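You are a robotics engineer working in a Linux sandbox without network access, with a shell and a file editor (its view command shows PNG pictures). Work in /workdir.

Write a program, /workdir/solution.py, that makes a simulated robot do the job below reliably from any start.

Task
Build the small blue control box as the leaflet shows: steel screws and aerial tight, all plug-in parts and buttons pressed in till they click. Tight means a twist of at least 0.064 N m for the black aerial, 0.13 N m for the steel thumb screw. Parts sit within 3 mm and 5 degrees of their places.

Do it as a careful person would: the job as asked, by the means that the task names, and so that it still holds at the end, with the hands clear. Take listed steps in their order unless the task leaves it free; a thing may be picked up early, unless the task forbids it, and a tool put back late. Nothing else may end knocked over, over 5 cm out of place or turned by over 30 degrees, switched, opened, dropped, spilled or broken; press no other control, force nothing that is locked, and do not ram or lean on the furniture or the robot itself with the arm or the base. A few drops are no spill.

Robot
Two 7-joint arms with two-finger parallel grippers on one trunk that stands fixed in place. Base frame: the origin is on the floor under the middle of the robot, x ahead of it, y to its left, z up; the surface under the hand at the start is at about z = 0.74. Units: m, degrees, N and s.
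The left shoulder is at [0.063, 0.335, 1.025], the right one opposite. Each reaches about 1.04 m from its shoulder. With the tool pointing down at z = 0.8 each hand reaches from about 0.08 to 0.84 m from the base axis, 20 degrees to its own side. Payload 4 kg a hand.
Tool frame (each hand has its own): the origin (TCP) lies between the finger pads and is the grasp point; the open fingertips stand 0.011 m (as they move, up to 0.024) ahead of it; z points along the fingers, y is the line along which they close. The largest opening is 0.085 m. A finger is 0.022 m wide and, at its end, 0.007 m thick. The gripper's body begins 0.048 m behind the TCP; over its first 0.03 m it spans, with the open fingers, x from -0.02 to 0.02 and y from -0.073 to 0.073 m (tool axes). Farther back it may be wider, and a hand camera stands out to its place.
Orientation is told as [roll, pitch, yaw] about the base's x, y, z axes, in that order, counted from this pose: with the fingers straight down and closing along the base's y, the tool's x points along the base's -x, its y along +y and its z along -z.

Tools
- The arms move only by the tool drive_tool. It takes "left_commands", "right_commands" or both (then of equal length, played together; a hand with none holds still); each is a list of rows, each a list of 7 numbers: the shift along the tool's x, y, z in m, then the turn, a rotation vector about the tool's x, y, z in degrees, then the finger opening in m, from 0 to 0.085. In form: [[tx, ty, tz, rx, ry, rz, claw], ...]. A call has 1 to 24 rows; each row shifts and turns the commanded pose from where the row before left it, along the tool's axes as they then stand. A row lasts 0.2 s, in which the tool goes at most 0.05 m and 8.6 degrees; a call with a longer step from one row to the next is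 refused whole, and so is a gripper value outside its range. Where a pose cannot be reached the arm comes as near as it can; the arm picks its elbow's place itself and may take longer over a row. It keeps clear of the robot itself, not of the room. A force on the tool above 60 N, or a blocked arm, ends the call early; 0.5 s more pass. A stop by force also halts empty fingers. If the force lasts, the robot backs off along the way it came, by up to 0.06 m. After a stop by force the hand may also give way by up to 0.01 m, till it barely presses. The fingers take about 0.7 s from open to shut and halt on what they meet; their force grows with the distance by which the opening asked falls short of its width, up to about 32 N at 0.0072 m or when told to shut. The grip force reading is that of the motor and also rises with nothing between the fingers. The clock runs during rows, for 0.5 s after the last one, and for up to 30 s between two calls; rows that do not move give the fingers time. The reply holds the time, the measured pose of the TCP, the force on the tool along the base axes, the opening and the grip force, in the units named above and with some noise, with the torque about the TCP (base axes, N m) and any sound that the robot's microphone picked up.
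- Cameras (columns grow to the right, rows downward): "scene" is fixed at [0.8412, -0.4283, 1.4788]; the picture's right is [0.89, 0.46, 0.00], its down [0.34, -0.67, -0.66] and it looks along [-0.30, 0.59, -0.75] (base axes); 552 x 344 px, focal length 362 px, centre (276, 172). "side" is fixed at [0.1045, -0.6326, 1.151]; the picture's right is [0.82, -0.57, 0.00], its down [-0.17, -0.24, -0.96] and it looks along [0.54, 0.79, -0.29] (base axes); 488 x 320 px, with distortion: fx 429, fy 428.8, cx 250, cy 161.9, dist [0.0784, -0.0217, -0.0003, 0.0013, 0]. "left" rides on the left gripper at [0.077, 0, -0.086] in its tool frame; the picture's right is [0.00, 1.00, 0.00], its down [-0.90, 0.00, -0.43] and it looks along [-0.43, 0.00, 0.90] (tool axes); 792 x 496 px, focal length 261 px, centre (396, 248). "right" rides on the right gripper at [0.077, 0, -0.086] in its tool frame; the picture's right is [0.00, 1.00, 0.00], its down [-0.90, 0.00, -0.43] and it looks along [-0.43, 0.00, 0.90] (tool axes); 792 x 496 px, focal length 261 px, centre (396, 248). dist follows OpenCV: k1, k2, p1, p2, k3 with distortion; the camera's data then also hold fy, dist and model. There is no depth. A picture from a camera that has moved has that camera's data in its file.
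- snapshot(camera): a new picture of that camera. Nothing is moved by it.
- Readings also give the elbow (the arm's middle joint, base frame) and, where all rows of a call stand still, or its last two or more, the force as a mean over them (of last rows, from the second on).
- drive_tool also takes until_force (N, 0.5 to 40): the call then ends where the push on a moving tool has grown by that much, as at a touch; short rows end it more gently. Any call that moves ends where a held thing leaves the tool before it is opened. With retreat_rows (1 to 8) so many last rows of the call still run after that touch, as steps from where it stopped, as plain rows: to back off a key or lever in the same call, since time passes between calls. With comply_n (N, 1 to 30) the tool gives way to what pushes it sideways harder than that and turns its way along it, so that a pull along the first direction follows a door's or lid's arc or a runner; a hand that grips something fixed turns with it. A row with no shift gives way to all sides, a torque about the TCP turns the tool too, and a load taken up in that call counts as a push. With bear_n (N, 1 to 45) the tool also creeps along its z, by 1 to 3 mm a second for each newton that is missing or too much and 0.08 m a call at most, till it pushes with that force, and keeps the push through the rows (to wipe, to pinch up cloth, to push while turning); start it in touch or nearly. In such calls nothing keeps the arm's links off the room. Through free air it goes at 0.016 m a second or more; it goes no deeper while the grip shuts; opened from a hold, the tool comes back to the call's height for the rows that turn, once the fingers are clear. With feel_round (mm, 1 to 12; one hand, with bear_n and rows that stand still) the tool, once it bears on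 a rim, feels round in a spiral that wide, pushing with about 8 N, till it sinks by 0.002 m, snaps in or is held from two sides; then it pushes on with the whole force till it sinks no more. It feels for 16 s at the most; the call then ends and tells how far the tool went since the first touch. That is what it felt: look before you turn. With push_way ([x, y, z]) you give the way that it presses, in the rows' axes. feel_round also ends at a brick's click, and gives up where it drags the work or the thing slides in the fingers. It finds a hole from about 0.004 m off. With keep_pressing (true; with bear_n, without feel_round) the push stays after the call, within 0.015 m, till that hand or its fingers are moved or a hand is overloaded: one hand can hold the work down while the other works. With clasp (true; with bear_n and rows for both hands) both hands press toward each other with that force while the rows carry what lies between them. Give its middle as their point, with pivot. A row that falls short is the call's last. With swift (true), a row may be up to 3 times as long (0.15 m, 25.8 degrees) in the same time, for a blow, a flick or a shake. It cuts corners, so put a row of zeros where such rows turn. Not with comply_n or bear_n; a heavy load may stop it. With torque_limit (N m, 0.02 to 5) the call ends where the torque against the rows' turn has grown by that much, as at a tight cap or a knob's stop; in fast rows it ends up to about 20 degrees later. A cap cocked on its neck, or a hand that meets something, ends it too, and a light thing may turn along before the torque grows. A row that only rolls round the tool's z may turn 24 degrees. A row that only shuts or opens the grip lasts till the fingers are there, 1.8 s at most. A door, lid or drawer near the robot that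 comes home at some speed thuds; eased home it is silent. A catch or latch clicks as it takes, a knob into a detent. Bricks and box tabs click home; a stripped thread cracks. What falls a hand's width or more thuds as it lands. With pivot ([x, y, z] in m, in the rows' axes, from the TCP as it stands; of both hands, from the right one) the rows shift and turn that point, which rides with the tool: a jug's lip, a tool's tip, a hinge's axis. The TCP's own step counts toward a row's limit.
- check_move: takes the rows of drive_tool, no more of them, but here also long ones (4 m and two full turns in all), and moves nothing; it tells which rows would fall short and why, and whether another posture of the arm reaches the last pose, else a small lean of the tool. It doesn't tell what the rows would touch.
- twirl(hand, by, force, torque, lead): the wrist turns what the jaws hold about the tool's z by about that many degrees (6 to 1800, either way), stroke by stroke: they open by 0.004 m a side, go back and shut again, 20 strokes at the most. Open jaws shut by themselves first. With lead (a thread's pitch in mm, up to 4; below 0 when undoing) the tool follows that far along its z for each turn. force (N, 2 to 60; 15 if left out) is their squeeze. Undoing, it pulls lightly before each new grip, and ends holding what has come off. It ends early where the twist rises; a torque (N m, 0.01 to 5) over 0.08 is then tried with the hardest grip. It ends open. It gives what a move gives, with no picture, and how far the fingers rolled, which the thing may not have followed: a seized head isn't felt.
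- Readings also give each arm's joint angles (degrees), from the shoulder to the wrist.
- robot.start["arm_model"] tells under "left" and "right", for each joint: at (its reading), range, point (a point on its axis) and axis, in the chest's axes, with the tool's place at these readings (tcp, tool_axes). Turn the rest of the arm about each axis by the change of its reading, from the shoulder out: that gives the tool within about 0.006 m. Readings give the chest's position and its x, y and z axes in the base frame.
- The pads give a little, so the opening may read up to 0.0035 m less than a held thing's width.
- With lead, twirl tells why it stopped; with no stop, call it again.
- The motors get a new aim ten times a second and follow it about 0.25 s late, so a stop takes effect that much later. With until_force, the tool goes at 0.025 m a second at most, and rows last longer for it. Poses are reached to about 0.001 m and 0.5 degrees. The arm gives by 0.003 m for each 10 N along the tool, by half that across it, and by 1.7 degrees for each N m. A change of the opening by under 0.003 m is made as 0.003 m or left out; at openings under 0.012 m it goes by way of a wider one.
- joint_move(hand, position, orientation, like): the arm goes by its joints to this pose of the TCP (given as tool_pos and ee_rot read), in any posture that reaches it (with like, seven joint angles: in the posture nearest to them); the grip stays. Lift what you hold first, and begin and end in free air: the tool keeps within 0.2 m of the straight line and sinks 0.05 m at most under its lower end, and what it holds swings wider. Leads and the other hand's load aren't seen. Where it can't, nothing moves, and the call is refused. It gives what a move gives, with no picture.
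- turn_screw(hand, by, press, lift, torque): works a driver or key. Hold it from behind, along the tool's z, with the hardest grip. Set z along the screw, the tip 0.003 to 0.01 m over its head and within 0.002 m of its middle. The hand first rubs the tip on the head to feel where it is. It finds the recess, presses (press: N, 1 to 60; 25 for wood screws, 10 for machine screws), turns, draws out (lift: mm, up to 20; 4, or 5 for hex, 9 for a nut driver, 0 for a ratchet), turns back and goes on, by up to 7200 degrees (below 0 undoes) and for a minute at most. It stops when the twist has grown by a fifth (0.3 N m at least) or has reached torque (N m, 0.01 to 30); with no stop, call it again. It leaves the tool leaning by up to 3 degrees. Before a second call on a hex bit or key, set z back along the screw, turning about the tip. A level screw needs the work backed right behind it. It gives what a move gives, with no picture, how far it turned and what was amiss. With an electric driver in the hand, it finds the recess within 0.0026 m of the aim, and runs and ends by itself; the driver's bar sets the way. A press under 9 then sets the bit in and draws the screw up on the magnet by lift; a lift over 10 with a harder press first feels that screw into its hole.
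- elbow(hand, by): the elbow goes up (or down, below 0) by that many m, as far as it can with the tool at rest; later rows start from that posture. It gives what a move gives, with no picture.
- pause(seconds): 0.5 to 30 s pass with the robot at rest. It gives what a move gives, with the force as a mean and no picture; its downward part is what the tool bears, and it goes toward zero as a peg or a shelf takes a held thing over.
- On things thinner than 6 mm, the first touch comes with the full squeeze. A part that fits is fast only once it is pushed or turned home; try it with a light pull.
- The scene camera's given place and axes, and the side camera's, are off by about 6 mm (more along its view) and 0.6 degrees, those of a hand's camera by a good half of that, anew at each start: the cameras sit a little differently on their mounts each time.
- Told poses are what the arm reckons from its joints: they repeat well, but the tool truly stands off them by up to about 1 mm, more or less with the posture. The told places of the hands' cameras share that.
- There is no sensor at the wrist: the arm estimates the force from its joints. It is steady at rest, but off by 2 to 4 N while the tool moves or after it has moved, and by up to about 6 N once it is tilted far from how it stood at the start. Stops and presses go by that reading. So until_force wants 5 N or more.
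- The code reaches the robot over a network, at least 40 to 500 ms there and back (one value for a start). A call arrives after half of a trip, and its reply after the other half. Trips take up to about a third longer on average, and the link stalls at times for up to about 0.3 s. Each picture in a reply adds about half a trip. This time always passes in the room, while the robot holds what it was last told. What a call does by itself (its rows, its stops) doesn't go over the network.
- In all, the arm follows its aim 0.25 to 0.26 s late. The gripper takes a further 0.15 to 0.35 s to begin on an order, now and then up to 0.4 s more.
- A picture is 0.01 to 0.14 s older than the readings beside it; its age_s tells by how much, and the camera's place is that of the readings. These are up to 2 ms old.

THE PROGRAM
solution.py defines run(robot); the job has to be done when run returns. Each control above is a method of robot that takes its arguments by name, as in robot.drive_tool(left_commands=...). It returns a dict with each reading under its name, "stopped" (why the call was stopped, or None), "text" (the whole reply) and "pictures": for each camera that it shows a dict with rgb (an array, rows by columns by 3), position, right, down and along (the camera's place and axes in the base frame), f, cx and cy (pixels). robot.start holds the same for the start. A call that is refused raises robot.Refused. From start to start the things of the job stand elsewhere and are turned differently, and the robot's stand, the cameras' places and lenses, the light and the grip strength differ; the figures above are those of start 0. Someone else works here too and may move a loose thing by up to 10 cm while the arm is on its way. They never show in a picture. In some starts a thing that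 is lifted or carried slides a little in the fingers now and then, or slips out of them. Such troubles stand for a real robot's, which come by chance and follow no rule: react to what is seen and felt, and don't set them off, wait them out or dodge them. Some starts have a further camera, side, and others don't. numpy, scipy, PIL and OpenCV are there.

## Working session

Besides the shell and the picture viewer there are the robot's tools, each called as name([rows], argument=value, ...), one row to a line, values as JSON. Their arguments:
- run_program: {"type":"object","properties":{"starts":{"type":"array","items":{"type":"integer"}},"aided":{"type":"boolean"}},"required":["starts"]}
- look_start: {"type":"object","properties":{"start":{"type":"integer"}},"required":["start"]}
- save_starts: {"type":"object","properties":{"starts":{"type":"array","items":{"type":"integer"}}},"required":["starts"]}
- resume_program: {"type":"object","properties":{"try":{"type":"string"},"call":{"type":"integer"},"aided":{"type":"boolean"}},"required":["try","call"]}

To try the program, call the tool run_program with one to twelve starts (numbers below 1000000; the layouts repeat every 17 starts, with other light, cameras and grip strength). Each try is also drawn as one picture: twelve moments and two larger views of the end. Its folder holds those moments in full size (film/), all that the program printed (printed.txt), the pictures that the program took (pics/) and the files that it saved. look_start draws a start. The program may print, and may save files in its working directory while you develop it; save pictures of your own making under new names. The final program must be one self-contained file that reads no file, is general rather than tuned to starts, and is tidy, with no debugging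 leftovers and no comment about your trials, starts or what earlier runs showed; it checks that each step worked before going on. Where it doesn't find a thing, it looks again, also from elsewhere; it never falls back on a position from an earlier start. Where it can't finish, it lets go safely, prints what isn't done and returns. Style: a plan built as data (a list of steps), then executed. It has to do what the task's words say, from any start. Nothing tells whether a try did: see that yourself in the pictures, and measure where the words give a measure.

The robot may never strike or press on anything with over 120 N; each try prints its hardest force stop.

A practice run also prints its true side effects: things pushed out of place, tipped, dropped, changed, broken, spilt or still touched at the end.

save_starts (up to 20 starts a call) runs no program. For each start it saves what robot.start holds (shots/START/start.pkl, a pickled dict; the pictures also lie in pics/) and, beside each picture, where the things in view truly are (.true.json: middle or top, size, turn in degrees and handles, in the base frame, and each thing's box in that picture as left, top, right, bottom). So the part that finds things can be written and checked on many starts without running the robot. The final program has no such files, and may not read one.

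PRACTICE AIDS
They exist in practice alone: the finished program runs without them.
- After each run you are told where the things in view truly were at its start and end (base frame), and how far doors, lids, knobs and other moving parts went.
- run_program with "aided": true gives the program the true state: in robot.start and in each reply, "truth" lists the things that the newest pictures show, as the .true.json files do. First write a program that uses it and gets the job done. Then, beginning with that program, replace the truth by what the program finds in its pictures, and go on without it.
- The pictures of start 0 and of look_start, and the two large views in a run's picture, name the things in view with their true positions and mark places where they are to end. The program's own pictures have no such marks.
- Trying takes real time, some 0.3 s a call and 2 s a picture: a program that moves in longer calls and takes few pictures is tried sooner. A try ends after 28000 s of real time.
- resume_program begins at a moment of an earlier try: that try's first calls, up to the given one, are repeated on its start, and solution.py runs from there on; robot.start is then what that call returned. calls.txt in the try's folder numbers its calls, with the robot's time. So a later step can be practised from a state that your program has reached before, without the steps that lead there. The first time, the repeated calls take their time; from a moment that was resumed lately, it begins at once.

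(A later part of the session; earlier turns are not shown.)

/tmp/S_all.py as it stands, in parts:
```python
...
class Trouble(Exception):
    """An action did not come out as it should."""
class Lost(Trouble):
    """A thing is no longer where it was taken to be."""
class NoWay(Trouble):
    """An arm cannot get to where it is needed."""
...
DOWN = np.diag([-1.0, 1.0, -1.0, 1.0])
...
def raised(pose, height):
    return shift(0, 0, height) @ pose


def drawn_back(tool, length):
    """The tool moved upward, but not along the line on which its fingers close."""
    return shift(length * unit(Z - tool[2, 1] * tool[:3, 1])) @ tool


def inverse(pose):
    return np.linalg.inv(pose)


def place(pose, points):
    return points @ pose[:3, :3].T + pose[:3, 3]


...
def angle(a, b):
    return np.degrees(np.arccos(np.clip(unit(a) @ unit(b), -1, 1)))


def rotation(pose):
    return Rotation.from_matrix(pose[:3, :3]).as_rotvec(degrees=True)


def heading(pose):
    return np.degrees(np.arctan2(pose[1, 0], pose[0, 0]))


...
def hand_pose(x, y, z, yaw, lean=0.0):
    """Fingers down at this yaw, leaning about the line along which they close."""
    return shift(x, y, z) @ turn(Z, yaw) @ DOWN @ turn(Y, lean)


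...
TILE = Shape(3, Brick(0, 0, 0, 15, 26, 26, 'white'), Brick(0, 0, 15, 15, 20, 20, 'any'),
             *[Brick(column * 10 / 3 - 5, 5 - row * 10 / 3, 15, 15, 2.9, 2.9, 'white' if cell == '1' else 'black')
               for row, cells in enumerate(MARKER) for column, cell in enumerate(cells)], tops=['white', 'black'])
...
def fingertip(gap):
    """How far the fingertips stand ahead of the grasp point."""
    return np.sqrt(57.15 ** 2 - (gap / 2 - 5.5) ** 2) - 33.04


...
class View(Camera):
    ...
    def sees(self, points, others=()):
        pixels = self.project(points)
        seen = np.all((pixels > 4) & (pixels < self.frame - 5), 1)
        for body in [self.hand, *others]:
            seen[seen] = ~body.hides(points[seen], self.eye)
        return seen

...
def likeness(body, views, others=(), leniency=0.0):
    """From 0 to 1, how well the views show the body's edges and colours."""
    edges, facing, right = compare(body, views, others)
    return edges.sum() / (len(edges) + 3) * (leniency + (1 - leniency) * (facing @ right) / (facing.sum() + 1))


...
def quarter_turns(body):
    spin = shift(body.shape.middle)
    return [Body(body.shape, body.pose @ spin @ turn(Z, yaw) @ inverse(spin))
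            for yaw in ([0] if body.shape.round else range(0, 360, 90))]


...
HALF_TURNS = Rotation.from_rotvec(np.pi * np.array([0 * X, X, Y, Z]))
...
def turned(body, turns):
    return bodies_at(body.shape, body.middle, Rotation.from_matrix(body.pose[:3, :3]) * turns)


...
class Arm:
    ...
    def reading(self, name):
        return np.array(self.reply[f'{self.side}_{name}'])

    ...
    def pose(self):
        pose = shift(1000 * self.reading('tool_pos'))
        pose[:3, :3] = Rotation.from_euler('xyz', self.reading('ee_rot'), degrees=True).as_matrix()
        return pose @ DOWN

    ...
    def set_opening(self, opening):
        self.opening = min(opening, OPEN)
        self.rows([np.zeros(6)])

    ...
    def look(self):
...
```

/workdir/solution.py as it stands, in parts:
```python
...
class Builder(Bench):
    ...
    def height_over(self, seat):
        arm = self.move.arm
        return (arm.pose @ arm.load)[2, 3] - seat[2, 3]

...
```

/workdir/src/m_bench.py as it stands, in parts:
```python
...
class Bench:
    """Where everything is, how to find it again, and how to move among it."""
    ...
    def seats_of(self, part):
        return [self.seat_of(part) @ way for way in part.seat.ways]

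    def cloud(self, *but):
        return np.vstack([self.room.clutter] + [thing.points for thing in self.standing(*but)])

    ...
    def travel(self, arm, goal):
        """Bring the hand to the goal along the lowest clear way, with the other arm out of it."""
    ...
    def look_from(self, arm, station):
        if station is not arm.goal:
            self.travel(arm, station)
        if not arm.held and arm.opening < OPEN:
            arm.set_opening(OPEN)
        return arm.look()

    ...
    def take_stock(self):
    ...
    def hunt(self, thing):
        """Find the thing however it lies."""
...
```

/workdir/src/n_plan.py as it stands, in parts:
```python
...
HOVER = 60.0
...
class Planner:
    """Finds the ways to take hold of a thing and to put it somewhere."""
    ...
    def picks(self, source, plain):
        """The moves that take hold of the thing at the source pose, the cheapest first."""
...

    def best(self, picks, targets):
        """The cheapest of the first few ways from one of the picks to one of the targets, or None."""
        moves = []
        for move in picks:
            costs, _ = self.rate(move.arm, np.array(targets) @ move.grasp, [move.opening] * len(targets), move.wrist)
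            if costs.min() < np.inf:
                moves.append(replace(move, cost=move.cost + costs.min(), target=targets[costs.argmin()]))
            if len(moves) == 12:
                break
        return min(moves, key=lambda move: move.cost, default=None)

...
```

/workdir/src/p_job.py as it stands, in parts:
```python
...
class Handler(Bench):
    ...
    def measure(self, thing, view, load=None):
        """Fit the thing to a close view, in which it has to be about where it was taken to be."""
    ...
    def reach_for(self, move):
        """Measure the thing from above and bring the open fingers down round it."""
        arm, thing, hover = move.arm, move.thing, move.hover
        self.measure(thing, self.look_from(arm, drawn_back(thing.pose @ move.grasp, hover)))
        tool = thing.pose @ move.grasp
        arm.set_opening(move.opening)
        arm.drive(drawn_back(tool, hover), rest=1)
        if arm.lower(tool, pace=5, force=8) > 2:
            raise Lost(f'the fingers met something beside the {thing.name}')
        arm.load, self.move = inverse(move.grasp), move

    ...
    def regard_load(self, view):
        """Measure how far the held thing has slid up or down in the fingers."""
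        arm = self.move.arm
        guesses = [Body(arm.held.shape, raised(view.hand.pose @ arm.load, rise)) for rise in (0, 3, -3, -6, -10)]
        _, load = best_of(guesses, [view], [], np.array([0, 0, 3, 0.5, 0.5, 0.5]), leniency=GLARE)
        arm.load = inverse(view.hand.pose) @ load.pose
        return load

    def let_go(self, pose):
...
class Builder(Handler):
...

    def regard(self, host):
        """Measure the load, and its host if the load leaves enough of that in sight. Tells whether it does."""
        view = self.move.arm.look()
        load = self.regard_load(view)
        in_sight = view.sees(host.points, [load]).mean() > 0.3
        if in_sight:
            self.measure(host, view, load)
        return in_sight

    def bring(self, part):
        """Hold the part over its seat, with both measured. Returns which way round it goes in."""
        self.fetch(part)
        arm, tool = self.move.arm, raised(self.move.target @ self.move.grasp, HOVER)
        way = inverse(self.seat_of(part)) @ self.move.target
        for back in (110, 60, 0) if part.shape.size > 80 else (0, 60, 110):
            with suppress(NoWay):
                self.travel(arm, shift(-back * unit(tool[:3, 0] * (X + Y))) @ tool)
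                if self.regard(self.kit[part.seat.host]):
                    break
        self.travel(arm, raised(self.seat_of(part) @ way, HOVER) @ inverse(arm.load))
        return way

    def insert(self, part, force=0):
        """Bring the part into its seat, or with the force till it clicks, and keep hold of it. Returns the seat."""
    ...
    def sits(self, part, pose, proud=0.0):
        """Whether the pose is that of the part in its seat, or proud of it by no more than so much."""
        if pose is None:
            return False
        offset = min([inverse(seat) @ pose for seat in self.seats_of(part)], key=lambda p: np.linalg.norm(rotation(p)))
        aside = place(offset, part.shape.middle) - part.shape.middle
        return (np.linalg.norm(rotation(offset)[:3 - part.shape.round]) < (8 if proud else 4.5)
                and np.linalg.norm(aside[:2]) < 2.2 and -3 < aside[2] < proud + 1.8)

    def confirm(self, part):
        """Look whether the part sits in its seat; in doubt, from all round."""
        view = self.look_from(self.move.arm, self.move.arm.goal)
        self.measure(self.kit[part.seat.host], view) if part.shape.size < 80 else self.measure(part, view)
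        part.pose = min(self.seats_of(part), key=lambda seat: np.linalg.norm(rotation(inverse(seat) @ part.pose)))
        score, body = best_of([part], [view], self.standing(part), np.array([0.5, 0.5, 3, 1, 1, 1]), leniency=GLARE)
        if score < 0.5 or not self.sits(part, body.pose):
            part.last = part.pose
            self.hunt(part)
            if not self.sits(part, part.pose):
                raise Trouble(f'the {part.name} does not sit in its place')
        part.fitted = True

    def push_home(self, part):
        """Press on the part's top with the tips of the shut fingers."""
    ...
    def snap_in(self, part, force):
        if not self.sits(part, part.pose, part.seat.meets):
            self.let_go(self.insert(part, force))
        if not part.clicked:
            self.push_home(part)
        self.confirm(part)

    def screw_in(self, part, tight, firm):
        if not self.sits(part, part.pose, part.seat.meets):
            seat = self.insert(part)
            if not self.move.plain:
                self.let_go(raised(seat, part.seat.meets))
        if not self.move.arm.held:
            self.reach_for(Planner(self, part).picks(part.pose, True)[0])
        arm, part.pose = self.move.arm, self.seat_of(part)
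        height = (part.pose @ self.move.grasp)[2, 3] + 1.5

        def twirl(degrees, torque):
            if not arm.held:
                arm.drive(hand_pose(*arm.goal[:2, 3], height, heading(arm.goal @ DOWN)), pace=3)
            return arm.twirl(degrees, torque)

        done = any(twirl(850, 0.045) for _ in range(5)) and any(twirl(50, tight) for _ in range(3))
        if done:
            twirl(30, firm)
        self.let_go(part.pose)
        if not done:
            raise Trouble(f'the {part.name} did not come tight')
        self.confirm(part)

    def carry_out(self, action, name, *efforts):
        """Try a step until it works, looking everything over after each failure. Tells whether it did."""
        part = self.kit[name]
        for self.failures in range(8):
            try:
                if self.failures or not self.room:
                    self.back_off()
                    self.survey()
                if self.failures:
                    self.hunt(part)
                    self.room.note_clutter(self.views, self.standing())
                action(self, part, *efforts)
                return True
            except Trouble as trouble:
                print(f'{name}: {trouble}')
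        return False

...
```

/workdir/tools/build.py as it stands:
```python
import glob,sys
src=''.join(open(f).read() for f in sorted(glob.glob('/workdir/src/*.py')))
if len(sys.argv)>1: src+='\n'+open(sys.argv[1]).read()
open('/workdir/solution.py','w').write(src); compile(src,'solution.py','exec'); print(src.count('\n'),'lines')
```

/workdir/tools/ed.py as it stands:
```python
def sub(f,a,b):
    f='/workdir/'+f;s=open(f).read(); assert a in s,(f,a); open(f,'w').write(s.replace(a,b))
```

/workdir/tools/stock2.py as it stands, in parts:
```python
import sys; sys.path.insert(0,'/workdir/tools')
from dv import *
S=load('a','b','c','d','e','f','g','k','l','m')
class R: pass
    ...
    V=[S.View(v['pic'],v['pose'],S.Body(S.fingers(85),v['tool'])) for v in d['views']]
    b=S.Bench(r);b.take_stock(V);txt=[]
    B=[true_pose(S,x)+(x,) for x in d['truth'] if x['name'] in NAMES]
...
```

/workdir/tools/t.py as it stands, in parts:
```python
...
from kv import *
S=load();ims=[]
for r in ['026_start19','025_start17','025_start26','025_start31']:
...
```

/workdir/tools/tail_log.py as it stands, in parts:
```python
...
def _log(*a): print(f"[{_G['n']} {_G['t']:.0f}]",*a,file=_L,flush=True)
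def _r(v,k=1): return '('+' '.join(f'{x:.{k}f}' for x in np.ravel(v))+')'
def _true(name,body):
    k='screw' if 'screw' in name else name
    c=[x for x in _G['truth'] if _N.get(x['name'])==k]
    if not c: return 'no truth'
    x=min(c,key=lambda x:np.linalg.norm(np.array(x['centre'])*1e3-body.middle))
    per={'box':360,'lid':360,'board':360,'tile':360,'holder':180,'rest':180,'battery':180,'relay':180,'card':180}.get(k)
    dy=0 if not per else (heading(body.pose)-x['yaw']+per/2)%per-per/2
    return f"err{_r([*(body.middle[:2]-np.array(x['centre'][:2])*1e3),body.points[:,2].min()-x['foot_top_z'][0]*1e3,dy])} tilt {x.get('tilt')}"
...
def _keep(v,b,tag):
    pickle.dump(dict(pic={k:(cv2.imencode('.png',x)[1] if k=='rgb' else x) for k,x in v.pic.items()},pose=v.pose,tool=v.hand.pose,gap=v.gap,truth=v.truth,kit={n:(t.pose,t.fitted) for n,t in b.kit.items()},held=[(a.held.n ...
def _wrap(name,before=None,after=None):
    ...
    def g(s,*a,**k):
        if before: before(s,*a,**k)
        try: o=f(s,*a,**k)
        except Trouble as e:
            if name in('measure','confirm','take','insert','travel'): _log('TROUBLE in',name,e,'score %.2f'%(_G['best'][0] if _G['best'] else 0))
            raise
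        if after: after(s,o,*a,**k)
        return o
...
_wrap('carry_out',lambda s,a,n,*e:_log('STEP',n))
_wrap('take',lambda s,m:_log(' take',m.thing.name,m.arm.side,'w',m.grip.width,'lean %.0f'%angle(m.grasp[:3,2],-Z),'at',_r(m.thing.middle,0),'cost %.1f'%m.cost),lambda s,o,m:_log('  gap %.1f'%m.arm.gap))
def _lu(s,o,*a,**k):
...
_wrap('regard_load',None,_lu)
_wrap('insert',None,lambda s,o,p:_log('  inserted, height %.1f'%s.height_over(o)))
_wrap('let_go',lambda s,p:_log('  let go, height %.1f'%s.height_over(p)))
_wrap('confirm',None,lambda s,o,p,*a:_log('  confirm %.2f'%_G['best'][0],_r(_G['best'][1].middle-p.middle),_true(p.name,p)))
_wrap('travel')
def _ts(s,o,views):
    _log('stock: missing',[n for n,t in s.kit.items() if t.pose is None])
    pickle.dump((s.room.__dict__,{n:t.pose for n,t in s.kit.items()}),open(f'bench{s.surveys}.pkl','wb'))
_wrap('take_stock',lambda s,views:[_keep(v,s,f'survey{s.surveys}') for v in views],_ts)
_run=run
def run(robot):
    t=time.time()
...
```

```bash
cd /workdir; cat > /tmp/e1.py <<'E'
import sys; sys.path.insert(0,'/workdir/tools')
from ed import sub
P='src/p_job.py'
sub(P,'''        self.measure(thing, self.look_from(arm, drawn_back(thing.pose @ move.grasp, hover)))
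        tool = thing.pose @ move.grasp
''','''        view = self.look_from(arm, drawn_back(thing.pose @ move.grasp, hover))
        self.measure(thing, view)
        if thing.shape is TILE:
            readings = [likeness(body, [view]) for body in quarter_turns(thing)]
            if readings[0] < max(readings) - 0.03:
                raise Lost('the marker points another way')
        tool = thing.pose @ move.grasp
''')
sub(P,'''    def regard(self, host):
        """Measure the load, and its host if the load leaves enough of that in sight. Tells whether it does."""
        view = self.move.arm.look()
        load = self.regard_load(view)
        in_sight = view.sees(host.points, [load]).mean() > 0.3
        if in_sight:
            self.measure(host, view, load)
        return in_sight
''','''    def regard_host(self, part, view, body):
        """Measure the part's host if the body leaves enough of it in sight. Tells whether it does."""
        host = self.kit[part.seat.host]
        in_sight = view.sees(host.points, [body]).mean() > 0.3
        if in_sight:
            self.measure(host, view, body)
        return in_sight

    def regard(self, part):
        """Measure the held part and its host in one picture. Tells whether both were in sight."""
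        view = self.move.arm.look()
        return self.regard_host(part, view, self.regard_load(view))
''')
sub(P,"if self.regard(self.kit[part.seat.host]):","if self.regard(part):")
sub(P,"            self.regard(self.kit[part.seat.host])\n","            self.regard(part)\n")
sub(P,'''        view = self.look_from(self.move.arm, self.move.arm.goal)
        self.measure(self.kit[part.seat.host], view) if part.shape.size < 80 else self.measure(part, view)
''','''        view = self.look_from(self.move.arm, self.move.arm.goal)
        self.regard_host(part, view, part)
''')
sub(P,'''        arm = self.move.arm
        top = place(part.pose, part.shape.high * Z)
        tool = hand_pose(*top[:2], top[2] + fingertip(0), heading(part.pose @ self.move.grasp @ DOWN))
        self.travel(arm, raised(tool, 45))
        arm.set_opening(0)
''','''        move = Planner(self, part).from_above()
        arm = move.arm
        self.measure(part, self.look_from(arm, raised(part.pose @ move.grasp, HOVER)))
        top = place(part.pose, part.shape.high * Z)
        tool = hand_pose(*top[:2], top[2] + fingertip(0), heading(arm.goal @ DOWN))
        arm.set_opening(0)
''')
sub(P,'''        if not part.clicked:
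            self.push_home(part)
        self.confirm(part)
''','''        if not part.clicked:
            self.push_home(part)
        if not part.clicked:
            if part.fallen:
                part.pose = turned(part, HALF_TURNS)[1].pose
            raise Trouble(f'the {part.name} does not click')
        part.pose, part.fitted = self.nearest_seat(part, part.pose), True
''')
sub(P,'''        offset = min([inverse(seat) @ pose for seat in self.seats_of(part)], key=lambda p: np.linalg.norm(rotation(p)))
''','''        offset = inverse(self.nearest_seat(part, pose)) @ pose
''')
sub(P,'''        part.pose = min(self.seats_of(part), key=lambda seat: np.linalg.norm(rotation(inverse(seat) @ part.pose)))
''','''        part.pose = self.nearest_seat(part, part.pose)
''')
sub(P,"self.reach_for(Planner(self, part).picks(part.pose, True)[0])","self.reach_for(Planner(self, part).from_above())")
sub(P,'''                if self.failures:
                    self.hunt(part)
''','''                if self.failures > 1 or self.failures and (part.fallen or part.pose is None):
                    self.hunt(part)
''')
sub('src/m_bench.py','''    def cloud(self, *but):''','''    def nearest_seat(self, part, pose):
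        return min(self.seats_of(part), key=lambda seat: np.linalg.norm(rotation(inverse(seat) @ pose)))

    def cloud(self, *but):''')
sub('src/n_plan.py','''    def best(self, picks, targets):''','''    def from_above(self):
        """The best way straight down to the thing where it is."""
        for move in self.picks(self.thing.pose, True):
            return move
        raise NoWay(f'no hand can come down on the {self.thing.name}')

    def best(self, picks, targets):''')
T='tools/tail_log.py'
sub(T,'''_wrap('insert',None,lambda s,o,p:_log('  inserted, height %.1f'%s.height_over(o)))
_wrap('let_go',lambda s,p:_log('  let go, height %.1f'%s.height_over(p)))
''','''def _ho(s,p): return (s.move.arm.pose@s.move.arm.load)[2,3]-p[2,3]
_wrap('insert',None,lambda s,o,p,*a:_log('  inserted, height %.1f'%_ho(s,o),'clicked',p.clicked))
_wrap('let_go',lambda s,p:_log('  let go, height %.1f'%_ho(s,p)))
_wrap('put',lambda s,p:_log('  put at',_r(p[:3,3],0),'tilt %.0f'%angle(p[:3,2],Z)))
_wrap('push_home',lambda s,p:_log('  push home'))
_wrap('set_aside',lambda s:_log('  set aside'))
_wrap('views_round',None,lambda s,o,*a:[_keep(v,s,'ring') for v in o])
_wrap('find_near',None,lambda s,o,t,l:_log('  near',_r(l,0),'%.2f'%o[0],o[1] and (_r(o[1].middle,0),'tilt %.0f'%angle(o[1].pose[:3,2],Z),_true(t.name,o[1]))))
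_wrap('hunt',lambda s,t:_log(' hunt',t.name))
''')
sub(T,"def _ts(s,o,views):","def _ts(s,o):")
sub(T,"lambda s,views:[_keep(v,s,f'survey{s.surveys}') for v in views]","lambda s:[_keep(v,s,f'survey{s.surveys}') for v in s.views]")
sub(T,"_log('  gap %.1f'%m.arm.gap))","_log('  gap %.1f force %.0f'%(m.arm.gap,m.arm.reading('finger_force'))))")
sub(T,"if name in('measure','confirm','take','insert','travel'): _log(","if name!='carry_out' and not hasattr(e,'told'): e.told=1;_log(")
sub(T,"_run=run\n","_pr=print\ndef print(*a): _pr(*a);_log('PRINT',*a)\n_run=run\n")
sub('tools/stock2.py',"b=S.Bench(r);b.take_stock(V)","b=S.Bench(r);b.views=V;b.take_stock()")
sub('tools/stock2.py',"S=load('a','b','c','d','e','f','g','k','l','m')","S=load()")
E
python3 /tmp/e1.py; python3 tools/build.py tools/tail_log.py; ls runs/*/survey.pkl
```

```text
1833 lines
runs/019_start13/survey.pkl
runs/019_start18/survey.pkl
runs/019_start19/survey.pkl
runs/019_start20/survey.pkl
runs/019_start21/survey.pkl
runs/019_start22/survey.pkl
runs/019_start23/survey.pkl
runs/019_start24/survey.pkl
runs/019_start25/survey.pkl
runs/021_start17/survey.pkl
runs/021_start19/survey.pkl
runs/021_start21/survey.pkl
runs/021_start26/survey.pkl
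runs/021_start27/survey.pkl
runs/021_start28/survey.pkl
runs/021_start29/survey.pkl
runs/021_start31/survey.pkl
runs/021_start32/survey.pkl
runs/021_start33/survey.pkl
```

```bash
cd /workdir; (python3 tools/stock2.py 17 19 21 26 27 28 29 31 32 33 13 18 20 22 23 24 25 > /tmp/stock2.txt 2>&1 &) ; sleep 1; echo ok
```

```text
ok
```

run_program(starts=[20,21,22,24], aided=true)

```text
start 20: the program crashed; ended at 0 s after 0 calls; force stops 0; side effects: none; picture: runs/027_start20/film.png
truly, at the start (base frame, m): blue control box middle [0.684, 0.02, 0.762], turned 176.0 degrees; circuit board middle [0.406, 0.214, 0.75], turned -94.0 degrees; blue box lid middle [0.495, -0.195, 0.756], turned -6.0 degrees; orange relay middle [0.537, 0.037, 0.753], turned -31.0 degrees; radio card middle [0.645, 0.283, 0.759], turned -116.0 degrees; battery pack middle [0.468, 0.318, 0.754], turned -136.0 degrees; steel thumb screw middle [0.739, 0.368, 0.752], turned 24.0 degrees; steel thumb screw middle [0.477, 0.108, 0.752], turned 180.0 degrees; marker tile middle [0.483, -0.037, 0.747], turned -103.0 degrees; green run button middle [0.496, -0.094, 0.747], turned -97.0 degrees; white home button middle [0.413, 0.031, 0.747], turned 11.0 degrees; black grip button middle [0.674, 0.119, 0.747], turned 94.0 degrees; red stop mushroom middle [0.661, -0.112, 0.754], turned -84.0 degrees; black aerial middle [0.647, 0.19, 0.791], turned -116.0 degrees; brass pinion middle [0.525, -0.345, 0.75], turned -90.0 degrees; toothed jaw middle [0.601, -0.357, 0.773], turned -85.0 degrees
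truly, at the end (base frame, m): blue control box middle [0.684, 0.02, 0.762], turned 176.0 degrees; circuit board middle [0.406, 0.214, 0.75], turned -94.0 degrees; blue box lid middle [0.495, -0.195, 0.756], turned -6.0 degrees; orange relay middle [0.537, 0.037, 0.753], turned -31.0 degrees; radio card middle [0.645, 0.283, 0.759], turned -116.0 degrees; battery pack middle [0.468, 0.318, 0.754], turned -136.0 degrees; steel thumb screw middle [0.739, 0.368, 0.752], turned 24.0 degrees; steel thumb screw middle [0.477, 0.108, 0.752], turned 180.0 degrees; marker tile middle [0.483, -0.037, 0.747], turned -103.0 degrees; green run button middle [0.496, -0.094, 0.747], turned -97.0 degrees; white home button middle [0.413, 0.031, 0.747], turned 11.0 degrees; black grip button middle [0.674, 0.119, 0.747], turned 94.0 degrees; red stop mushroom middle [0.661, -0.112, 0.754], turned -84.0 degrees; black aerial middle [0.647, 0.19, 0.791], turned -116.0 degrees; brass pinion middle [0.525, -0.345, 0.75], turned -90.0 degrees; toothed jaw middle [0.601, -0.357, 0.773], turned -85.0 degrees
Traceback (most recent call last):
  File "solution.py", line 1831, in run
    try: _run(_R(robot))
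         ~~~~^^^^^^^^^^^
  File "solution.py", line 1748, in run
    if not builder.carry_out(*step):
           ~~~~~~~~~~~~~~~~~^^^^^^^
  File "solution.py", line 1796, in g
    if before: before(s,*a,**k)
               ~~~~~~^^^^^^^^^^
  File "solution.py", line 1805, in <lambda>
    _wrap('carry_out',lambda s,a,n,*e:_log('STEP',n))
                                      ~~~~^^^^^^^^^^
  File "solution.py", line 1756, in _log
    def _log(*a): print(f"[{_G['n']} {_G['t']:.0f}]",*a,file=_L,flush=True)
                  ~~~~~^^^^^^^^^^^^^^^^^^^^^^^^^^^^^^^^^^^^^^^^^^^^^^^^^^^^
TypeError: print() got an unexpected keyword argument 'file'

During handling of the above exception, another exception occurred:

Traceback (most recent call last):
  File "solution.py", line 1832, in run
    except Exception: _log(traceback.format_exc());raise
                      ~~~~^^^^^^^^^^^^^^^^^^^^^^^^
  File "solution.py", line 1756, in _log
    def _log(*a): print(f"[{_G['n']} {_G['t']:.0f}]",*a,file=_L,flush=True)
                  ~~~~~^^^^^^^^^^^^^^^^^^^^^^^^^^^^^^^^^^^^^^^^^^^^^^^^^^^^
TypeError: print() got an unexpected keyword argument 'file'

During handling of the above exception, another exception occurred:

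Traceback (most recent call last):
  File "solution.py", line 1833, in run
    finally: _log('END real %.0f cpu %.0f'%(time.time()-t,time.process_time()))
             ~~~~^^^^^^^^^^^^^^^^^^^^^^^^^^^^^^^^^^^^^^^^^^^^^^^^^^^^^^^^^^^^^^
  File "solution.py", line 1756, in _log
    def _log(*a): print(f"[{_G['n']} {_G['t']:.0f}]",*a,file=_L,flush=True)
                  ~~~~~^^^^^^^^^^^^^^^^^^^^^^^^^^^^^^^^^^^^^^^^^^^^^^^^^^^^
TypeError: print() got an unexpected keyword argument 'file'

start 21: the program crashed; ended at 0 s after 0 calls; force stops 0; side effects: none; picture: runs/027_start21/film.png
truly, at the start (base frame, m): blue control box middle [0.738, 0.147, 0.762], turned 89.0 degrees; circuit board middle [0.521, 0.254, 0.75], turned -39.0 degrees; blue box lid middle [0.775, -0.075, 0.756], turned -73.0 degrees; orange relay middle [0.611, 0.121, 0.753], turned 127.0 degrees; radio card middle [0.773, 0.414, 0.759], turned -101.0 degrees; battery pack middle [0.656, 0.442, 0.754], turned -31.0 degrees; steel thumb screw middle [0.569, 0.117, 0.752], turned 55.0 degrees; steel thumb screw middle [0.742, 0.263, 0.752], turned 126.0 degrees; marker tile middle [0.583, 0.007, 0.747], turned -153.0 degrees; green run button middle [0.506, -0.087, 0.747], turned -177.0 degrees; white home button middle [0.614, 0.234, 0.747], turned -23.0 degrees; black grip button middle [0.556, 0.064, 0.747], turned -158.0 degrees; red stop mushroom middle [0.616, -0.179, 0.754], turned -118.0 degrees; black aerial middle [0.798, 0.324, 0.791], turned -101.0 degrees; brass pinion middle [0.625, -0.245, 0.75], turned -90.0 degrees; board rest middle [0.63, 0.325, 0.746], turned -90.0 degrees
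truly, at the end (base frame, m): blue control box middle [0.738, 0.147, 0.762], turned 89.0 degrees; circuit board middle [0.521, 0.254, 0.75], turned -39.0 degrees; blue box lid middle [0.775, -0.075, 0.756], turned -73.0 degrees; orange relay middle [0.611, 0.121, 0.753], turned 127.0 degrees; radio card middle [0.773, 0.414, 0.759], turned -101.0 degrees; battery pack middle [0.656, 0.442, 0.754], turned -31.0 degrees; steel thumb screw middle [0.569, 0.117, 0.752], turned 55.0 degrees; steel thumb screw middle [0.742, 0.263, 0.752], turned 126.0 degrees; marker tile middle [0.583, 0.007, 0.747], turned -153.0 degrees; green run button middle [0.506, -0.087, 0.747], turned -177.0 degrees; white home button middle [0.614, 0.234, 0.747], turned -23.0 degrees; black grip button middle [0.556, 0.064, 0.747], turned -158.0 degrees; red stop mushroom middle [0.616, -0.179, 0.754], turned -118.0 degrees; black aerial middle [0.798, 0.324, 0.791], turned -101.0 degrees; brass pinion middle [0.625, -0.245, 0.75], turned -90.0 degrees; board rest middle [0.63, 0.325, 0.746], turned -90.0 degrees
Traceback (most recent call last):
  File "solution.py", line 1831, in run
    try: _run(_R(robot))
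         ~~~~^^^^^^^^^^^
  File "solution.py", line 1748, in run
    if not builder.carry_out(*step):
           ~~~~~~~~~~~~~~~~~^^^^^^^
  File "solution.py", line 1796, in g
    if before: before(s,*a,**k)
               ~~~~~~^^^^^^^^^^
  File "solution.py", line 1805, in <lambda>
    _wrap('carry_out',lambda s,a,n,*e:_log('STEP',n))
                                      ~~~~^^^^^^^^^^
  File "solution.py", line 1756, in _log
    def _log(*a): print(f"[{_G['n']} {_G['t']:.0f}]",*a,file=_L,flush=True)
                  ~~~~~^^^^^^^^^^^^^^^^^^^^^^^^^^^^^^^^^^^^^^^^^^^^^^^^^^^^
TypeError: print() got an unexpected keyword argument 'file'

During handling of the above exception, another exception occurred:

Traceback (most recent call last):
  File "solution.py", line 1832, in run
    except Exception: _log(traceback.format_exc());raise
                      ~~~~^^^^^^^^^^^^^^^^^^^^^^^^
  File "solution.py", line 1756, in _log
    def _log(*a): print(f"[{_G['n']} {_G['t']:.0f}]",*a,file=_L,flush=True)
                  ~~~~~^^^^^^^^^^^^^^^^^^^^^^^^^^^^^^^^^^^^^^^^^^^^^^^^^^^^
TypeError: print() got an unexpected keyword argument 'file'

During handling of the above exception, another exception occurred:

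Traceback (most recent call last):
  File "solution.py", line 1833, in run
    finally: _log('END real %.0f cpu %.0f'%(time.time()-t,time.process_time()))
             ~~~~^^^^^^^^^^^^^^^^^^^^^^^^^^^^^^^^^^^^^^^^^^^^^^^^^^^^^^^^^^^^^^
  File "solution.py", line 1756, in _log
    def _log(*a): print(f"[{_G['n']} {_G['t']:.0f}]",*a,file=_L,flush=True)
                  ~~~~~^^^^^^^^^^^^^^^^^^^^^^^^^^^^^^^^^^^^^^^^^^^^^^^^^^^^
TypeError: print() got an unexpected keyword argument 'file'

start 22: the program crashed; ended at 0 s after 0 calls; force stops 0; side effects: none; picture: runs/027_start22/film.png
truly, at the start (base frame, m): blue control box middle [0.675, 0.02, 0.762], turned -81.0 degrees; circuit board middle [0.452, -0.043, 0.75], turned -124.0 degrees; blue box lid middle [0.645, -0.189, 0.756], turned -69.0 degrees; orange relay middle [0.463, 0.08, 0.753], turned 127.0 degrees; radio card middle [0.741, 0.264, 0.759], turned -85.0 degrees; battery pack middle [0.571, 0.151, 0.754], turned -26.0 degrees; steel thumb screw middle [0.647, 0.293, 0.752], turned 84.0 degrees; steel thumb screw middle [0.477, 0.232, 0.752], turned -30.0 degrees; marker tile middle [0.792, 0.029, 0.747], turned -39.0 degrees; green run button middle [0.509, -0.014, 0.747], turned -178.0 degrees; white home button middle [0.651, 0.147, 0.747], turned 5.0 degrees; black grip button middle [0.513, -0.279, 0.747], turned -91.0 degrees; red stop mushroom middle [0.786, -0.061, 0.754], turned -41.0 degrees; black aerial middle [0.791, 0.185, 0.791], turned -85.0 degrees; board rest middle [0.58, 0.225, 0.746], turned -90.0 degrees; small parts holder middle [0.764, 0.237, 0.751], turned -85.0 degrees
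truly, at the end (base frame, m): blue control box middle [0.675, 0.02, 0.762], turned -81.0 degrees; circuit board middle [0.452, -0.043, 0.75], turned -124.0 degrees; blue box lid middle [0.645, -0.189, 0.756], turned -69.0 degrees; orange relay middle [0.463, 0.08, 0.753], turned 127.0 degrees; radio card middle [0.741, 0.264, 0.759], turned -85.0 degrees; battery pack middle [0.571, 0.151, 0.754], turned -26.0 degrees; steel thumb screw middle [0.647, 0.293, 0.752], turned 84.0 degrees; steel thumb screw middle [0.477, 0.232, 0.752], turned -30.0 degrees; marker tile middle [0.792, 0.029, 0.747], turned -39.0 degrees; green run button middle [0.509, -0.014, 0.747], turned -178.0 degrees; white home button middle [0.651, 0.147, 0.747], turned 5.0 degrees; black grip button middle [0.513, -0.279, 0.747], turned -91.0 degrees; red stop mushroom middle [0.786, -0.061, 0.754], turned -41.0 degrees; black aerial middle [0.791, 0.185, 0.791], turned -85.0 degrees; board rest middle [0.58, 0.225, 0.746], turned -90.0 degrees; small parts holder middle [0.764, 0.237, 0.751], turned -85.0 degrees
Traceback (most recent call last):
  File "solution.py", line 1831, in run
    try: _run(_R(robot))
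         ~~~~^^^^^^^^^^^
  File "solution.py", line 1748, in run
    if not builder.carry_out(*step):
           ~~~~~~~~~~~~~~~~~^^^^^^^
  File "solution.py", line 1796, in g
    if before: before(s,*a,**k)
               ~~~~~~^^^^^^^^^^
  File "solution.py", line 1805, in <lambda>
    _wrap('carry_out',lambda s,a,n,*e:_log('STEP',n))
                                      ~~~~^^^^^^^^^^
  File "solution.py", line 1756, in _log
    def _log(*a): print(f"[{_G['n']} {_G['t']:.0f}]",*a,file=_L,flush=True)
                  ~~~~~^^^^^^^^^^^^^^^^^^^^^^^^^^^^^^^^^^^^^^^^^^^^^^^^^^^^
TypeError: print() got an unexpected keyword argument 'file'

During handling of the above exception, another exception occurred:

Traceback (most recent call last):
  File "solution.py", line 1832, in run
    except Exception: _log(traceback.format_exc());raise
                      ~~~~^^^^^^^^^^^^^^^^^^^^^^^^
  File "solution.py", line 1756, in _log
    def _log(*a): print(f"[{_G['n']} {_G['t']:.0f}]",*a,file=_L,flush=True)
                  ~~~~~^^^^^^^^^^^^^^^^^^^^^^^^^^^^^^^^^^^^^^^^^^^^^^^^^^^^
TypeError: print() got an unexpected keyword argument 'file'

During handling of the above exception, another exception occurred:

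Traceback (most recent call last):
  File "solution.py", line 1833, in run
    finally: _log('END real %.0f cpu %.0f'%(time.time()-t,time.process_time()))
             ~~~~^^^^^^^^^^^^^^^^^^^^^^^^^^^^^^^^^^^^^^^^^^^^^^^^^^^^^^^^^^^^^^
  File "solution.py", line 1756, in _log
    def _log(*a): print(f"[{_G['n']} {_G['t']:.0f}]",*a,file=_L,flush=True)
                  ~~~~~^^^^^^^^^^^^^^^^^^^^^^^^^^^^^^^^^^^^^^^^^^^^^^^^^^^^
TypeError: print() got an unexpected keyword argument 'file'

start 24: the program crashed; ended at 0 s after 0 calls; force stops 0; side effects: none; picture: runs/027_start24/film.png
truly, at the start (base frame, m): blue control box middle [0.697, 0.054, 0.762], turned 120.0 degrees; circuit board middle [0.422, 0.011, 0.75], turned -171.0 degrees; blue box lid middle [0.639, -0.181, 0.756], turned -68.0 degrees; orange relay middle [0.617, 0.225, 0.753], turned -15.0 degrees; radio card middle [0.72, 0.279, 0.759], turned -100.0 degrees; battery pack middle [0.424, 0.209, 0.754], turned -105.0 degrees; steel thumb screw middle [0.581, -0.04, 0.752], turned -7.0 degrees; steel thumb screw middle [0.434, 0.146, 0.752], turned 171.0 degrees; marker tile middle [0.548, 0.13, 0.747], turned 149.0 degrees; green run button middle [0.499, 0.046, 0.747], turned 104.0 degrees; white home button middle [0.553, 0.035, 0.747], turned -15.0 degrees; black grip button middle [0.446, -0.067, 0.747], turned -166.0 degrees; red stop mushroom middle [0.494, -0.145, 0.754], turned -139.0 degrees; black aerial middle [0.747, 0.191, 0.791], turned -100.0 degrees; board rest middle [0.53, 0.225, 0.746], turned -90.0 degrees; brass pinion middle [0.525, -0.345, 0.75], turned -90.0 degrees
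truly, at the end (base frame, m): blue control box middle [0.697, 0.054, 0.762], turned 120.0 degrees; circuit board middle [0.422, 0.011, 0.75], turned -171.0 degrees; blue box lid middle [0.639, -0.181, 0.756], turned -68.0 degrees; orange relay middle [0.617, 0.225, 0.753], turned -15.0 degrees; radio card middle [0.72, 0.279, 0.759], turned -100.0 degrees; battery pack middle [0.424, 0.209, 0.754], turned -105.0 degrees; steel thumb screw middle [0.581, -0.04, 0.752], turned -7.0 degrees; steel thumb screw middle [0.434, 0.146, 0.752], turned 171.0 degrees; marker tile middle [0.548, 0.13, 0.747], turned 149.0 degrees; green run button middle [0.499, 0.046, 0.747], turned 104.0 degrees; white home button middle [0.553, 0.035, 0.747], turned -15.0 degrees; black grip button middle [0.446, -0.067, 0.747], turned -166.0 degrees; red stop mushroom middle [0.494, -0.145, 0.754], turned -139.0 degrees; black aerial middle [0.747, 0.191, 0.791], turned -100.0 degrees; board rest middle [0.53, 0.225, 0.746], turned -90.0 degrees; brass pinion middle [0.525, -0.345, 0.75], turned -90.0 degrees
Traceback (most recent call last):
  File "solution.py", line 1831, in run
    try: _run(_R(robot))
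         ~~~~^^^^^^^^^^^
  File "solution.py", line 1748, in run
    if not builder.carry_out(*step):
           ~~~~~~~~~~~~~~~~~^^^^^^^
  File "solution.py", line 1796, in g
    if before: before(s,*a,**k)
               ~~~~~~^^^^^^^^^^
  File "solution.py", line 1805, in <lambda>
    _wrap('carry_out',lambda s,a,n,*e:_log('STEP',n))
                                      ~~~~^^^^^^^^^^
  File "solution.py", line 1756, in _log
    def _log(*a): print(f"[{_G['n']} {_G['t']:.0f}]",*a,file=_L,flush=True)
                  ~~~~~^^^^^^^^^^^^^^^^^^^^^^^^^^^^^^^^^^^^^^^^^^^^^^^^^^^^
TypeError: print() got an unexpected keyword argument 'file'

During handling of the above exception, another exception occurred:

Traceback (most recent call last):
  File "solution.py", line 1832, in run
    except Exception: _log(traceback.format_exc());raise
                      ~~~~^^^^^^^^^^^^^^^^^^^^^^^^
  File "solution.py", line 1756, in _log
    def _log(*a): print(f"[{_G['n']} {_G['t']:.0f}]",*a,file=_L,flush=True)
                  ~~~~~^^^^^^^^^^^^^^^^^^^^^^^^^^^^^^^^^^^^^^^^^^^^^^^^^^^^
TypeError: print() got an unexpected keyword argument 'file'

During handling of the above exception, another exception occurred:

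Traceback (most recent call last):
  File "solution.py", line 1833, in run
    finally: _log('END real %.0f cpu %.0f'%(time.time()-t,time.process_time()))
             ~~~~^^^^^^^^^^^^^^^^^^^^^^^^^^^^^^^^^^^^^^^^^^^^^^^^^^^^^^^^^^^^^^
  File "solution.py", line 1756, in _log
    def _log(*a): print(f"[{_G['n']} {_G['t']:.0f}]",*a,file=_L,flush=True)
                  ~~~~~^^^^^^^^^^^^^^^^^^^^^^^^^^^^^^^^^^^^^^^^^^^^^^^^^^^^
TypeError: print() got an unexpected keyword argument 'file'
```

```bash
cd /workdir; python3 - <<'E'
import sys; sys.path.insert(0,'/workdir/tools')
from ed import sub
sub('tools/tail_log.py','''def _log(*a): print(f"[''','''_pr=print
def _log(*a): _pr(f"[''')
sub('tools/tail_log.py',"_pr=print\ndef print","def print")
E
cat > tools/smoke.py <<'E'
import pickle,runpy,os
os.makedirs('/tmp/smoke',exist_ok=True);os.chdir('/tmp/smoke')
class R:
    start=pickle.load(open('/workdir/shots/20/start.pkl','rb'))
    class Refused(Exception): pass
    def joint_move(s,**k): raise SystemExit('smoke ok')
runpy.run_path('/workdir/solution.py')['run'](R())
E
python3 tools/build.py tools/tail_log.py; python3 tools/smoke.py; python3 -m pyflakes solution.py 2>&1 | head; cat /tmp/stock2.txt
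```

```text
1833 lines
python3.13: No module named pyflakes
17 xfirst 0.32 xwhite 0.32 wall 445.0 med 1.2 21sTraceback (most recent call last):
  File "/workdir/tools/smoke.py", line 7, in <module>
    runpy.run_path('/workdir/solution.py')['run'](R())
    ~~~~~~~~~~~~~~~~~~~~~~~~~~~~~~~~~~~~~~~~~~~~~^^^^^
  File "/workdir/solution.py", line 1831, in run
    try: _run(_R(robot))
         ~~~~^^^^^^^^^^^
  File "/workdir/solution.py", line 1748, in run
    if not builder.carry_out(*step):
           ~~~~~~~~~~~~~~~~~^^^^^^^
  File "/workdir/solution.py", line 1798, in g
    try: o=f(s,*a,**k)
           ~^^^^^^^^^^
  File "/workdir/solution.py", line 1704, in carry_out
    self.back_off()
    ~~~~~~~~~~~~~^^
  File "/workdir/solution.py", line 1533, in back_off
    arm.rise(max(0, TABLE + 125 - arm.goal[2, 3]))
    ~~~~~~~~^^^^^^^^^^^^^^^^^^^^^^^^^^^^^^^^^^^^^^
  File "/workdir/solution.py", line 1019, in rise
    self.drive(raised(self.goal, height), pace=15)
    ~~~~~~~~~~^^^^^^^^^^^^^^^^^^^^^^^^^^^^^^^^^^^^
  File "/workdir/solution.py", line 1015, in drive
    self.rows(rows + [np.zeros(6)] * rest, **options)
    ~~~~~~~~~^^^^^^^^^^^^^^^^^^^^^^^^^^^^^^^^^^^^^^^^
  File "/workdir/solution.py", line 1006, in rows
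    return self.call('drive_tool', **{self.side + '_commands': commands}, **options)
           ~~~~~~~~~^^^^^^^^^^^^^^^^^^^^^^^^^^^^^^^^^^^^^^^^^^^^^^^^^^^^^^^^^^^^^^^^
  File "/workdir/solution.py", line 980, in call
    self.reply = getattr(self.robot, control)(**arguments)
                 ~~~~~~~^^^^^^^^^^^^^^^^^^^^^
  File "/workdir/solution.py", line 1770, in __getattr__
    f=getattr(s.r,k)
AttributeError: 'R' object has no attribute 'drive_tool'
```

run_program(starts=[20,21,22,24], aided=true)

```text
start 20: the program ran to its end; ended at 1107 s after 402 calls; force stops 0; side effects: none; picture: runs/028_start20/film.png
truly, at the start (base frame, m): blue control box middle [0.684, 0.02, 0.762], turned 176.0 degrees; circuit board middle [0.406, 0.214, 0.75], turned -94.0 degrees; blue box lid middle [0.495, -0.195, 0.756], turned -6.0 degrees; orange relay middle [0.537, 0.037, 0.753], turned -31.0 degrees; radio card middle [0.645, 0.283, 0.759], turned -116.0 degrees; battery pack middle [0.468, 0.318, 0.754], turned -136.0 degrees; steel thumb screw middle [0.739, 0.368, 0.752], turned 24.0 degrees; steel thumb screw middle [0.477, 0.108, 0.752], turned 180.0 degrees; marker tile middle [0.483, -0.037, 0.747], turned -103.0 degrees; green run button middle [0.496, -0.094, 0.747], turned -97.0 degrees; white home button middle [0.413, 0.031, 0.747], turned 11.0 degrees; black grip button middle [0.674, 0.119, 0.747], turned 94.0 degrees; red stop mushroom middle [0.661, -0.112, 0.754], turned -84.0 degrees; black aerial middle [0.647, 0.19, 0.791], turned -116.0 degrees; brass pinion middle [0.525, -0.345, 0.75], turned -90.0 degrees; toothed jaw middle [0.601, -0.357, 0.773], turned -85.0 degrees
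truly, at the end (base frame, m): blue control box middle [0.684, 0.02, 0.762], turned 176.0 degrees; circuit board middle [0.406, 0.214, 0.75], turned -94.0 degrees; blue box lid middle [0.495, -0.195, 0.756], turned -6.0 degrees; orange relay middle [0.537, 0.037, 0.753], turned -31.0 degrees; radio card middle [0.645, 0.283, 0.759], turned -116.0 degrees; battery pack middle [0.468, 0.318, 0.754], turned -136.0 degrees; steel thumb screw middle [0.739, 0.368, 0.752], turned 24.0 degrees; steel thumb screw middle [0.477, 0.108, 0.752], turned 180.0 degrees; marker tile middle [0.483, -0.037, 0.747], turned -103.0 degrees; green run button middle [0.496, -0.094, 0.747], turned -97.0 degrees; white home button middle [0.413, 0.031, 0.747], turned 11.0 degrees; black grip button middle [0.674, 0.119, 0.747], turned 94.0 degrees; red stop mushroom middle [0.661, -0.112, 0.754], turned -84.0 degrees; black aerial middle [0.647, 0.19, 0.791], turned -116.0 degrees; gripper motor middle [0.525, -0.42, 0.764], turned -82.0 degrees; brass pinion middle [0.525, -0.345, 0.75], turned -90.0 degrees
box: the box cannot be brought within reach
box: the box cannot be brought within reach
box: the box cannot be brought within reach
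box: the box cannot be brought within reach
box: the box cannot be brought within reach
box: the box cannot be brought within reach
box: the box cannot be brought within reach
box: the box cannot be brought within reach
Not done: box, board, relay, card, battery, lid, first screw, second screw, tile, green button, white button, black button, mushroom, aerial

start 21: the program ran to its end; ended at 2257 s after 850 calls; force stops 0; side effects: none; picture: runs/028_start21/film.png
truly, at the start (base frame, m): blue control box middle [0.738, 0.147, 0.762], turned 89.0 degrees; circuit board middle [0.521, 0.254, 0.75], turned -39.0 degrees; blue box lid middle [0.775, -0.075, 0.756], turned -73.0 degrees; orange relay middle [0.611, 0.121, 0.753], turned 127.0 degrees; radio card middle [0.773, 0.414, 0.759], turned -101.0 degrees; battery pack middle [0.656, 0.442, 0.754], turned -31.0 degrees; steel thumb screw middle [0.569, 0.117, 0.752], turned 55.0 degrees; steel thumb screw middle [0.742, 0.263, 0.752], turned 126.0 degrees; marker tile middle [0.583, 0.007, 0.747], turned -153.0 degrees; green run button middle [0.506, -0.087, 0.747], turned -177.0 degrees; white home button middle [0.614, 0.234, 0.747], turned -23.0 degrees; black grip button middle [0.556, 0.064, 0.747], turned -158.0 degrees; red stop mushroom middle [0.616, -0.179, 0.754], turned -118.0 degrees; black aerial middle [0.798, 0.324, 0.791], turned -101.0 degrees; brass pinion middle [0.625, -0.245, 0.75], turned -90.0 degrees; board rest middle [0.63, 0.325, 0.746], turned -90.0 degrees
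truly, at the end (base frame, m): blue control box middle [0.392, 0.005, 0.762], turned 123.0 degrees; circuit board middle [0.386, 0.021, 0.762], turned 123.0 degrees; blue box lid middle [0.392, 0.005, 0.794], turned 123.0 degrees; orange relay middle [0.38, 0.046, 0.77], turned 123.0 degrees; radio card middle [0.368, 0.004, 0.769], turned -58.0 degrees; battery pack middle [0.415, -0.041, 0.76], turned -57.0 degrees; steel thumb screw middle [0.467, -0.029, 0.79], turned 9.0 degrees; steel thumb screw middle [0.318, 0.04, 0.79], turned 68.0 degrees; marker tile middle [0.359, 0.028, 0.796], turned 123.0 degrees; green run button middle [0.433, -0.007, 0.8], turned -159.0 degrees; white home button middle [0.409, 0.03, 0.8], turned -43.0 degrees; black grip button middle [0.386, 0.067, 0.8], turned -141.0 degrees; red stop mushroom middle [0.379, -0.008, 0.816], turned -85.0 degrees; black aerial middle [0.394, -0.065, 0.829], turned -141.0 degrees; marker plate middle [0.595, -0.402, 0.774], turned -90.0 degrees; marker plate holder middle [0.595, -0.402, 0.747], turned -90.0 degrees
box: the box slipped out of the fingers
box: the box slipped out of the fingers
battery: the fingers did not close on the battery
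lid: the lid slipped out of the fingers
aerial: the lid is not where it was
aerial: the aerial is not to be seen

start 22: the program ran to its end; ended at 2806 s after 1130 calls; force stops 0; side effects: pressed on wall right with the arm or base; picture: runs/028_start22/film.png
truly, at the start (base frame, m): blue control box middle [0.675, 0.02, 0.762], turned -81.0 degrees; circuit board middle [0.452, -0.043, 0.75], turned -124.0 degrees; blue box lid middle [0.645, -0.189, 0.756], turned -69.0 degrees; orange relay middle [0.463, 0.08, 0.753], turned 127.0 degrees; radio card middle [0.741, 0.264, 0.759], turned -85.0 degrees; battery pack middle [0.571, 0.151, 0.754], turned -26.0 degrees; steel thumb screw middle [0.647, 0.293, 0.752], turned 84.0 degrees; steel thumb screw middle [0.477, 0.232, 0.752], turned -30.0 degrees; marker tile middle [0.792, 0.029, 0.747], turned -39.0 degrees; green run button middle [0.509, -0.014, 0.747], turned -178.0 degrees; white home button middle [0.651, 0.147, 0.747], turned 5.0 degrees; black grip button middle [0.513, -0.279, 0.747], turned -91.0 degrees; red stop mushroom middle [0.786, -0.061, 0.754], turned -41.0 degrees; black aerial middle [0.791, 0.185, 0.791], turned -85.0 degrees; board rest middle [0.58, 0.225, 0.746], turned -90.0 degrees; small parts holder middle [0.764, 0.237, 0.751], turned -85.0 degrees
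truly, at the end (base frame, m): blue control box middle [0.37, 0.089, 0.762], turned -127.0 degrees; circuit board middle [0.357, 0.079, 0.762], turned -127.0 degrees; blue box lid middle [0.37, 0.089, 0.794], turned -127.0 degrees; orange relay middle [0.336, 0.063, 0.77], turned 54.0 degrees; radio card middle [0.38, 0.067, 0.769], turned -126.0 degrees; battery pack middle [0.406, 0.127, 0.76], turned -127.0 degrees; steel thumb screw middle [0.365, 0.008, 0.79], turned -1.0 degrees; steel thumb screw middle [0.376, 0.171, 0.79], turned -68.0 degrees; marker tile middle [0.361, 0.05, 0.796], turned -127.0 degrees; green run button middle [0.367, 0.132, 0.8], turned -155.0 degrees; white home button middle [0.34, 0.096, 0.8], turned -17.0 degrees; black grip button middle [0.314, 0.061, 0.8], turned -38.0 degrees; red stop mushroom middle [0.561, 0.093, 0.754], turned 133.0 degrees; black aerial middle [0.791, 0.185, 0.791], turned -85.0 degrees; marker plate middle [0.545, -0.502, 0.774], turned -90.0 degrees; gripper motor middle [0.575, -0.42, 0.764], turned -82.0 degrees
box: the box slipped out of the fingers
battery: the battery slipped out of the fingers
lid: the lid slipped out of the fingers
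second screw: there is nothing between the fingers to turn
second screw: there is nothing between the fingers to turn
second screw: there is nothing between the fingers to turn
mushroom: the mushroom slipped out of the fingers
mushroom: no hand can bring the mushroom to its seat
mushroom: no hand can bring the mushroom to its seat
mushroom: no hand can bring the mushroom to its seat
mushroom: no hand can bring the mushroom to its seat
mushroom: no hand can bring the mushroom to its seat
mushroom: no hand can bring the mushroom to its seat
mushroom: no hand can bring the mushroom to its seat
Not done: mushroom, aerial

start 24: the program ran to its end; ended at 1298 s after 459 calls; force stops 0; side effects: none; picture: runs/028_start24/film.png
truly, at the start (base frame, m): blue control box middle [0.697, 0.054, 0.762], turned 120.0 degrees; circuit board middle [0.422, 0.011, 0.75], turned -171.0 degrees; blue box lid middle [0.639, -0.181, 0.756], turned -68.0 degrees; orange relay middle [0.617, 0.225, 0.753], turned -15.0 degrees; radio card middle [0.72, 0.279, 0.759], turned -100.0 degrees; battery pack middle [0.424, 0.209, 0.754], turned -105.0 degrees; steel thumb screw middle [0.581, -0.04, 0.752], turned -7.0 degrees; steel thumb screw middle [0.434, 0.146, 0.752], turned 171.0 degrees; marker tile middle [0.548, 0.13, 0.747], turned 149.0 degrees; green run button middle [0.499, 0.046, 0.747], turned 104.0 degrees; white home button middle [0.553, 0.035, 0.747], turned -15.0 degrees; black grip button middle [0.446, -0.067, 0.747], turned -166.0 degrees; red stop mushroom middle [0.494, -0.145, 0.754], turned -139.0 degrees; black aerial middle [0.747, 0.191, 0.791], turned -100.0 degrees; board rest middle [0.53, 0.225, 0.746], turned -90.0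 degrees; brass pinion middle [0.525, -0.345, 0.75], turned -90.0 degrees
truly, at the end (base frame, m): blue control box middle [0.391, -0.168, 0.762], turned 117.0 degrees; circuit board middle [0.387, -0.152, 0.762], turned 117.0 degrees; blue box lid middle [0.391, -0.168, 0.794], turned 117.0 degrees; orange relay middle [0.383, -0.126, 0.77], turned -63.0 degrees; battery pack middle [0.409, -0.217, 0.76], turned -63.0 degrees; steel thumb screw middle [0.32, -0.126, 0.79], turned -56.0 degrees; steel thumb screw middle [0.462, -0.209, 0.79], turned 96.0 degrees; marker tile middle [0.36, -0.142, 0.796], turned 117.0 degrees; green run button middle [0.43, -0.184, 0.8], turned 89.0 degrees; white home button middle [0.41, -0.145, 0.8], turned -18.0 degrees; black grip button middle [0.39, -0.105, 0.8], turned -169.0 degrees; red stop mushroom middle [0.377, -0.18, 0.816], turned -141.0 degrees; black aerial middle [0.386, -0.238, 0.829], turned -145.0 degrees; marker plate middle [0.495, -0.502, 0.774], turned -90.0 degrees; gripper motor middle [0.525, -0.42, 0.764], turned -82.0 degrees; brass pinion middle [0.525, -0.345, 0.75], turned -90.0 degrees
board: the fingers did not close on the board
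```

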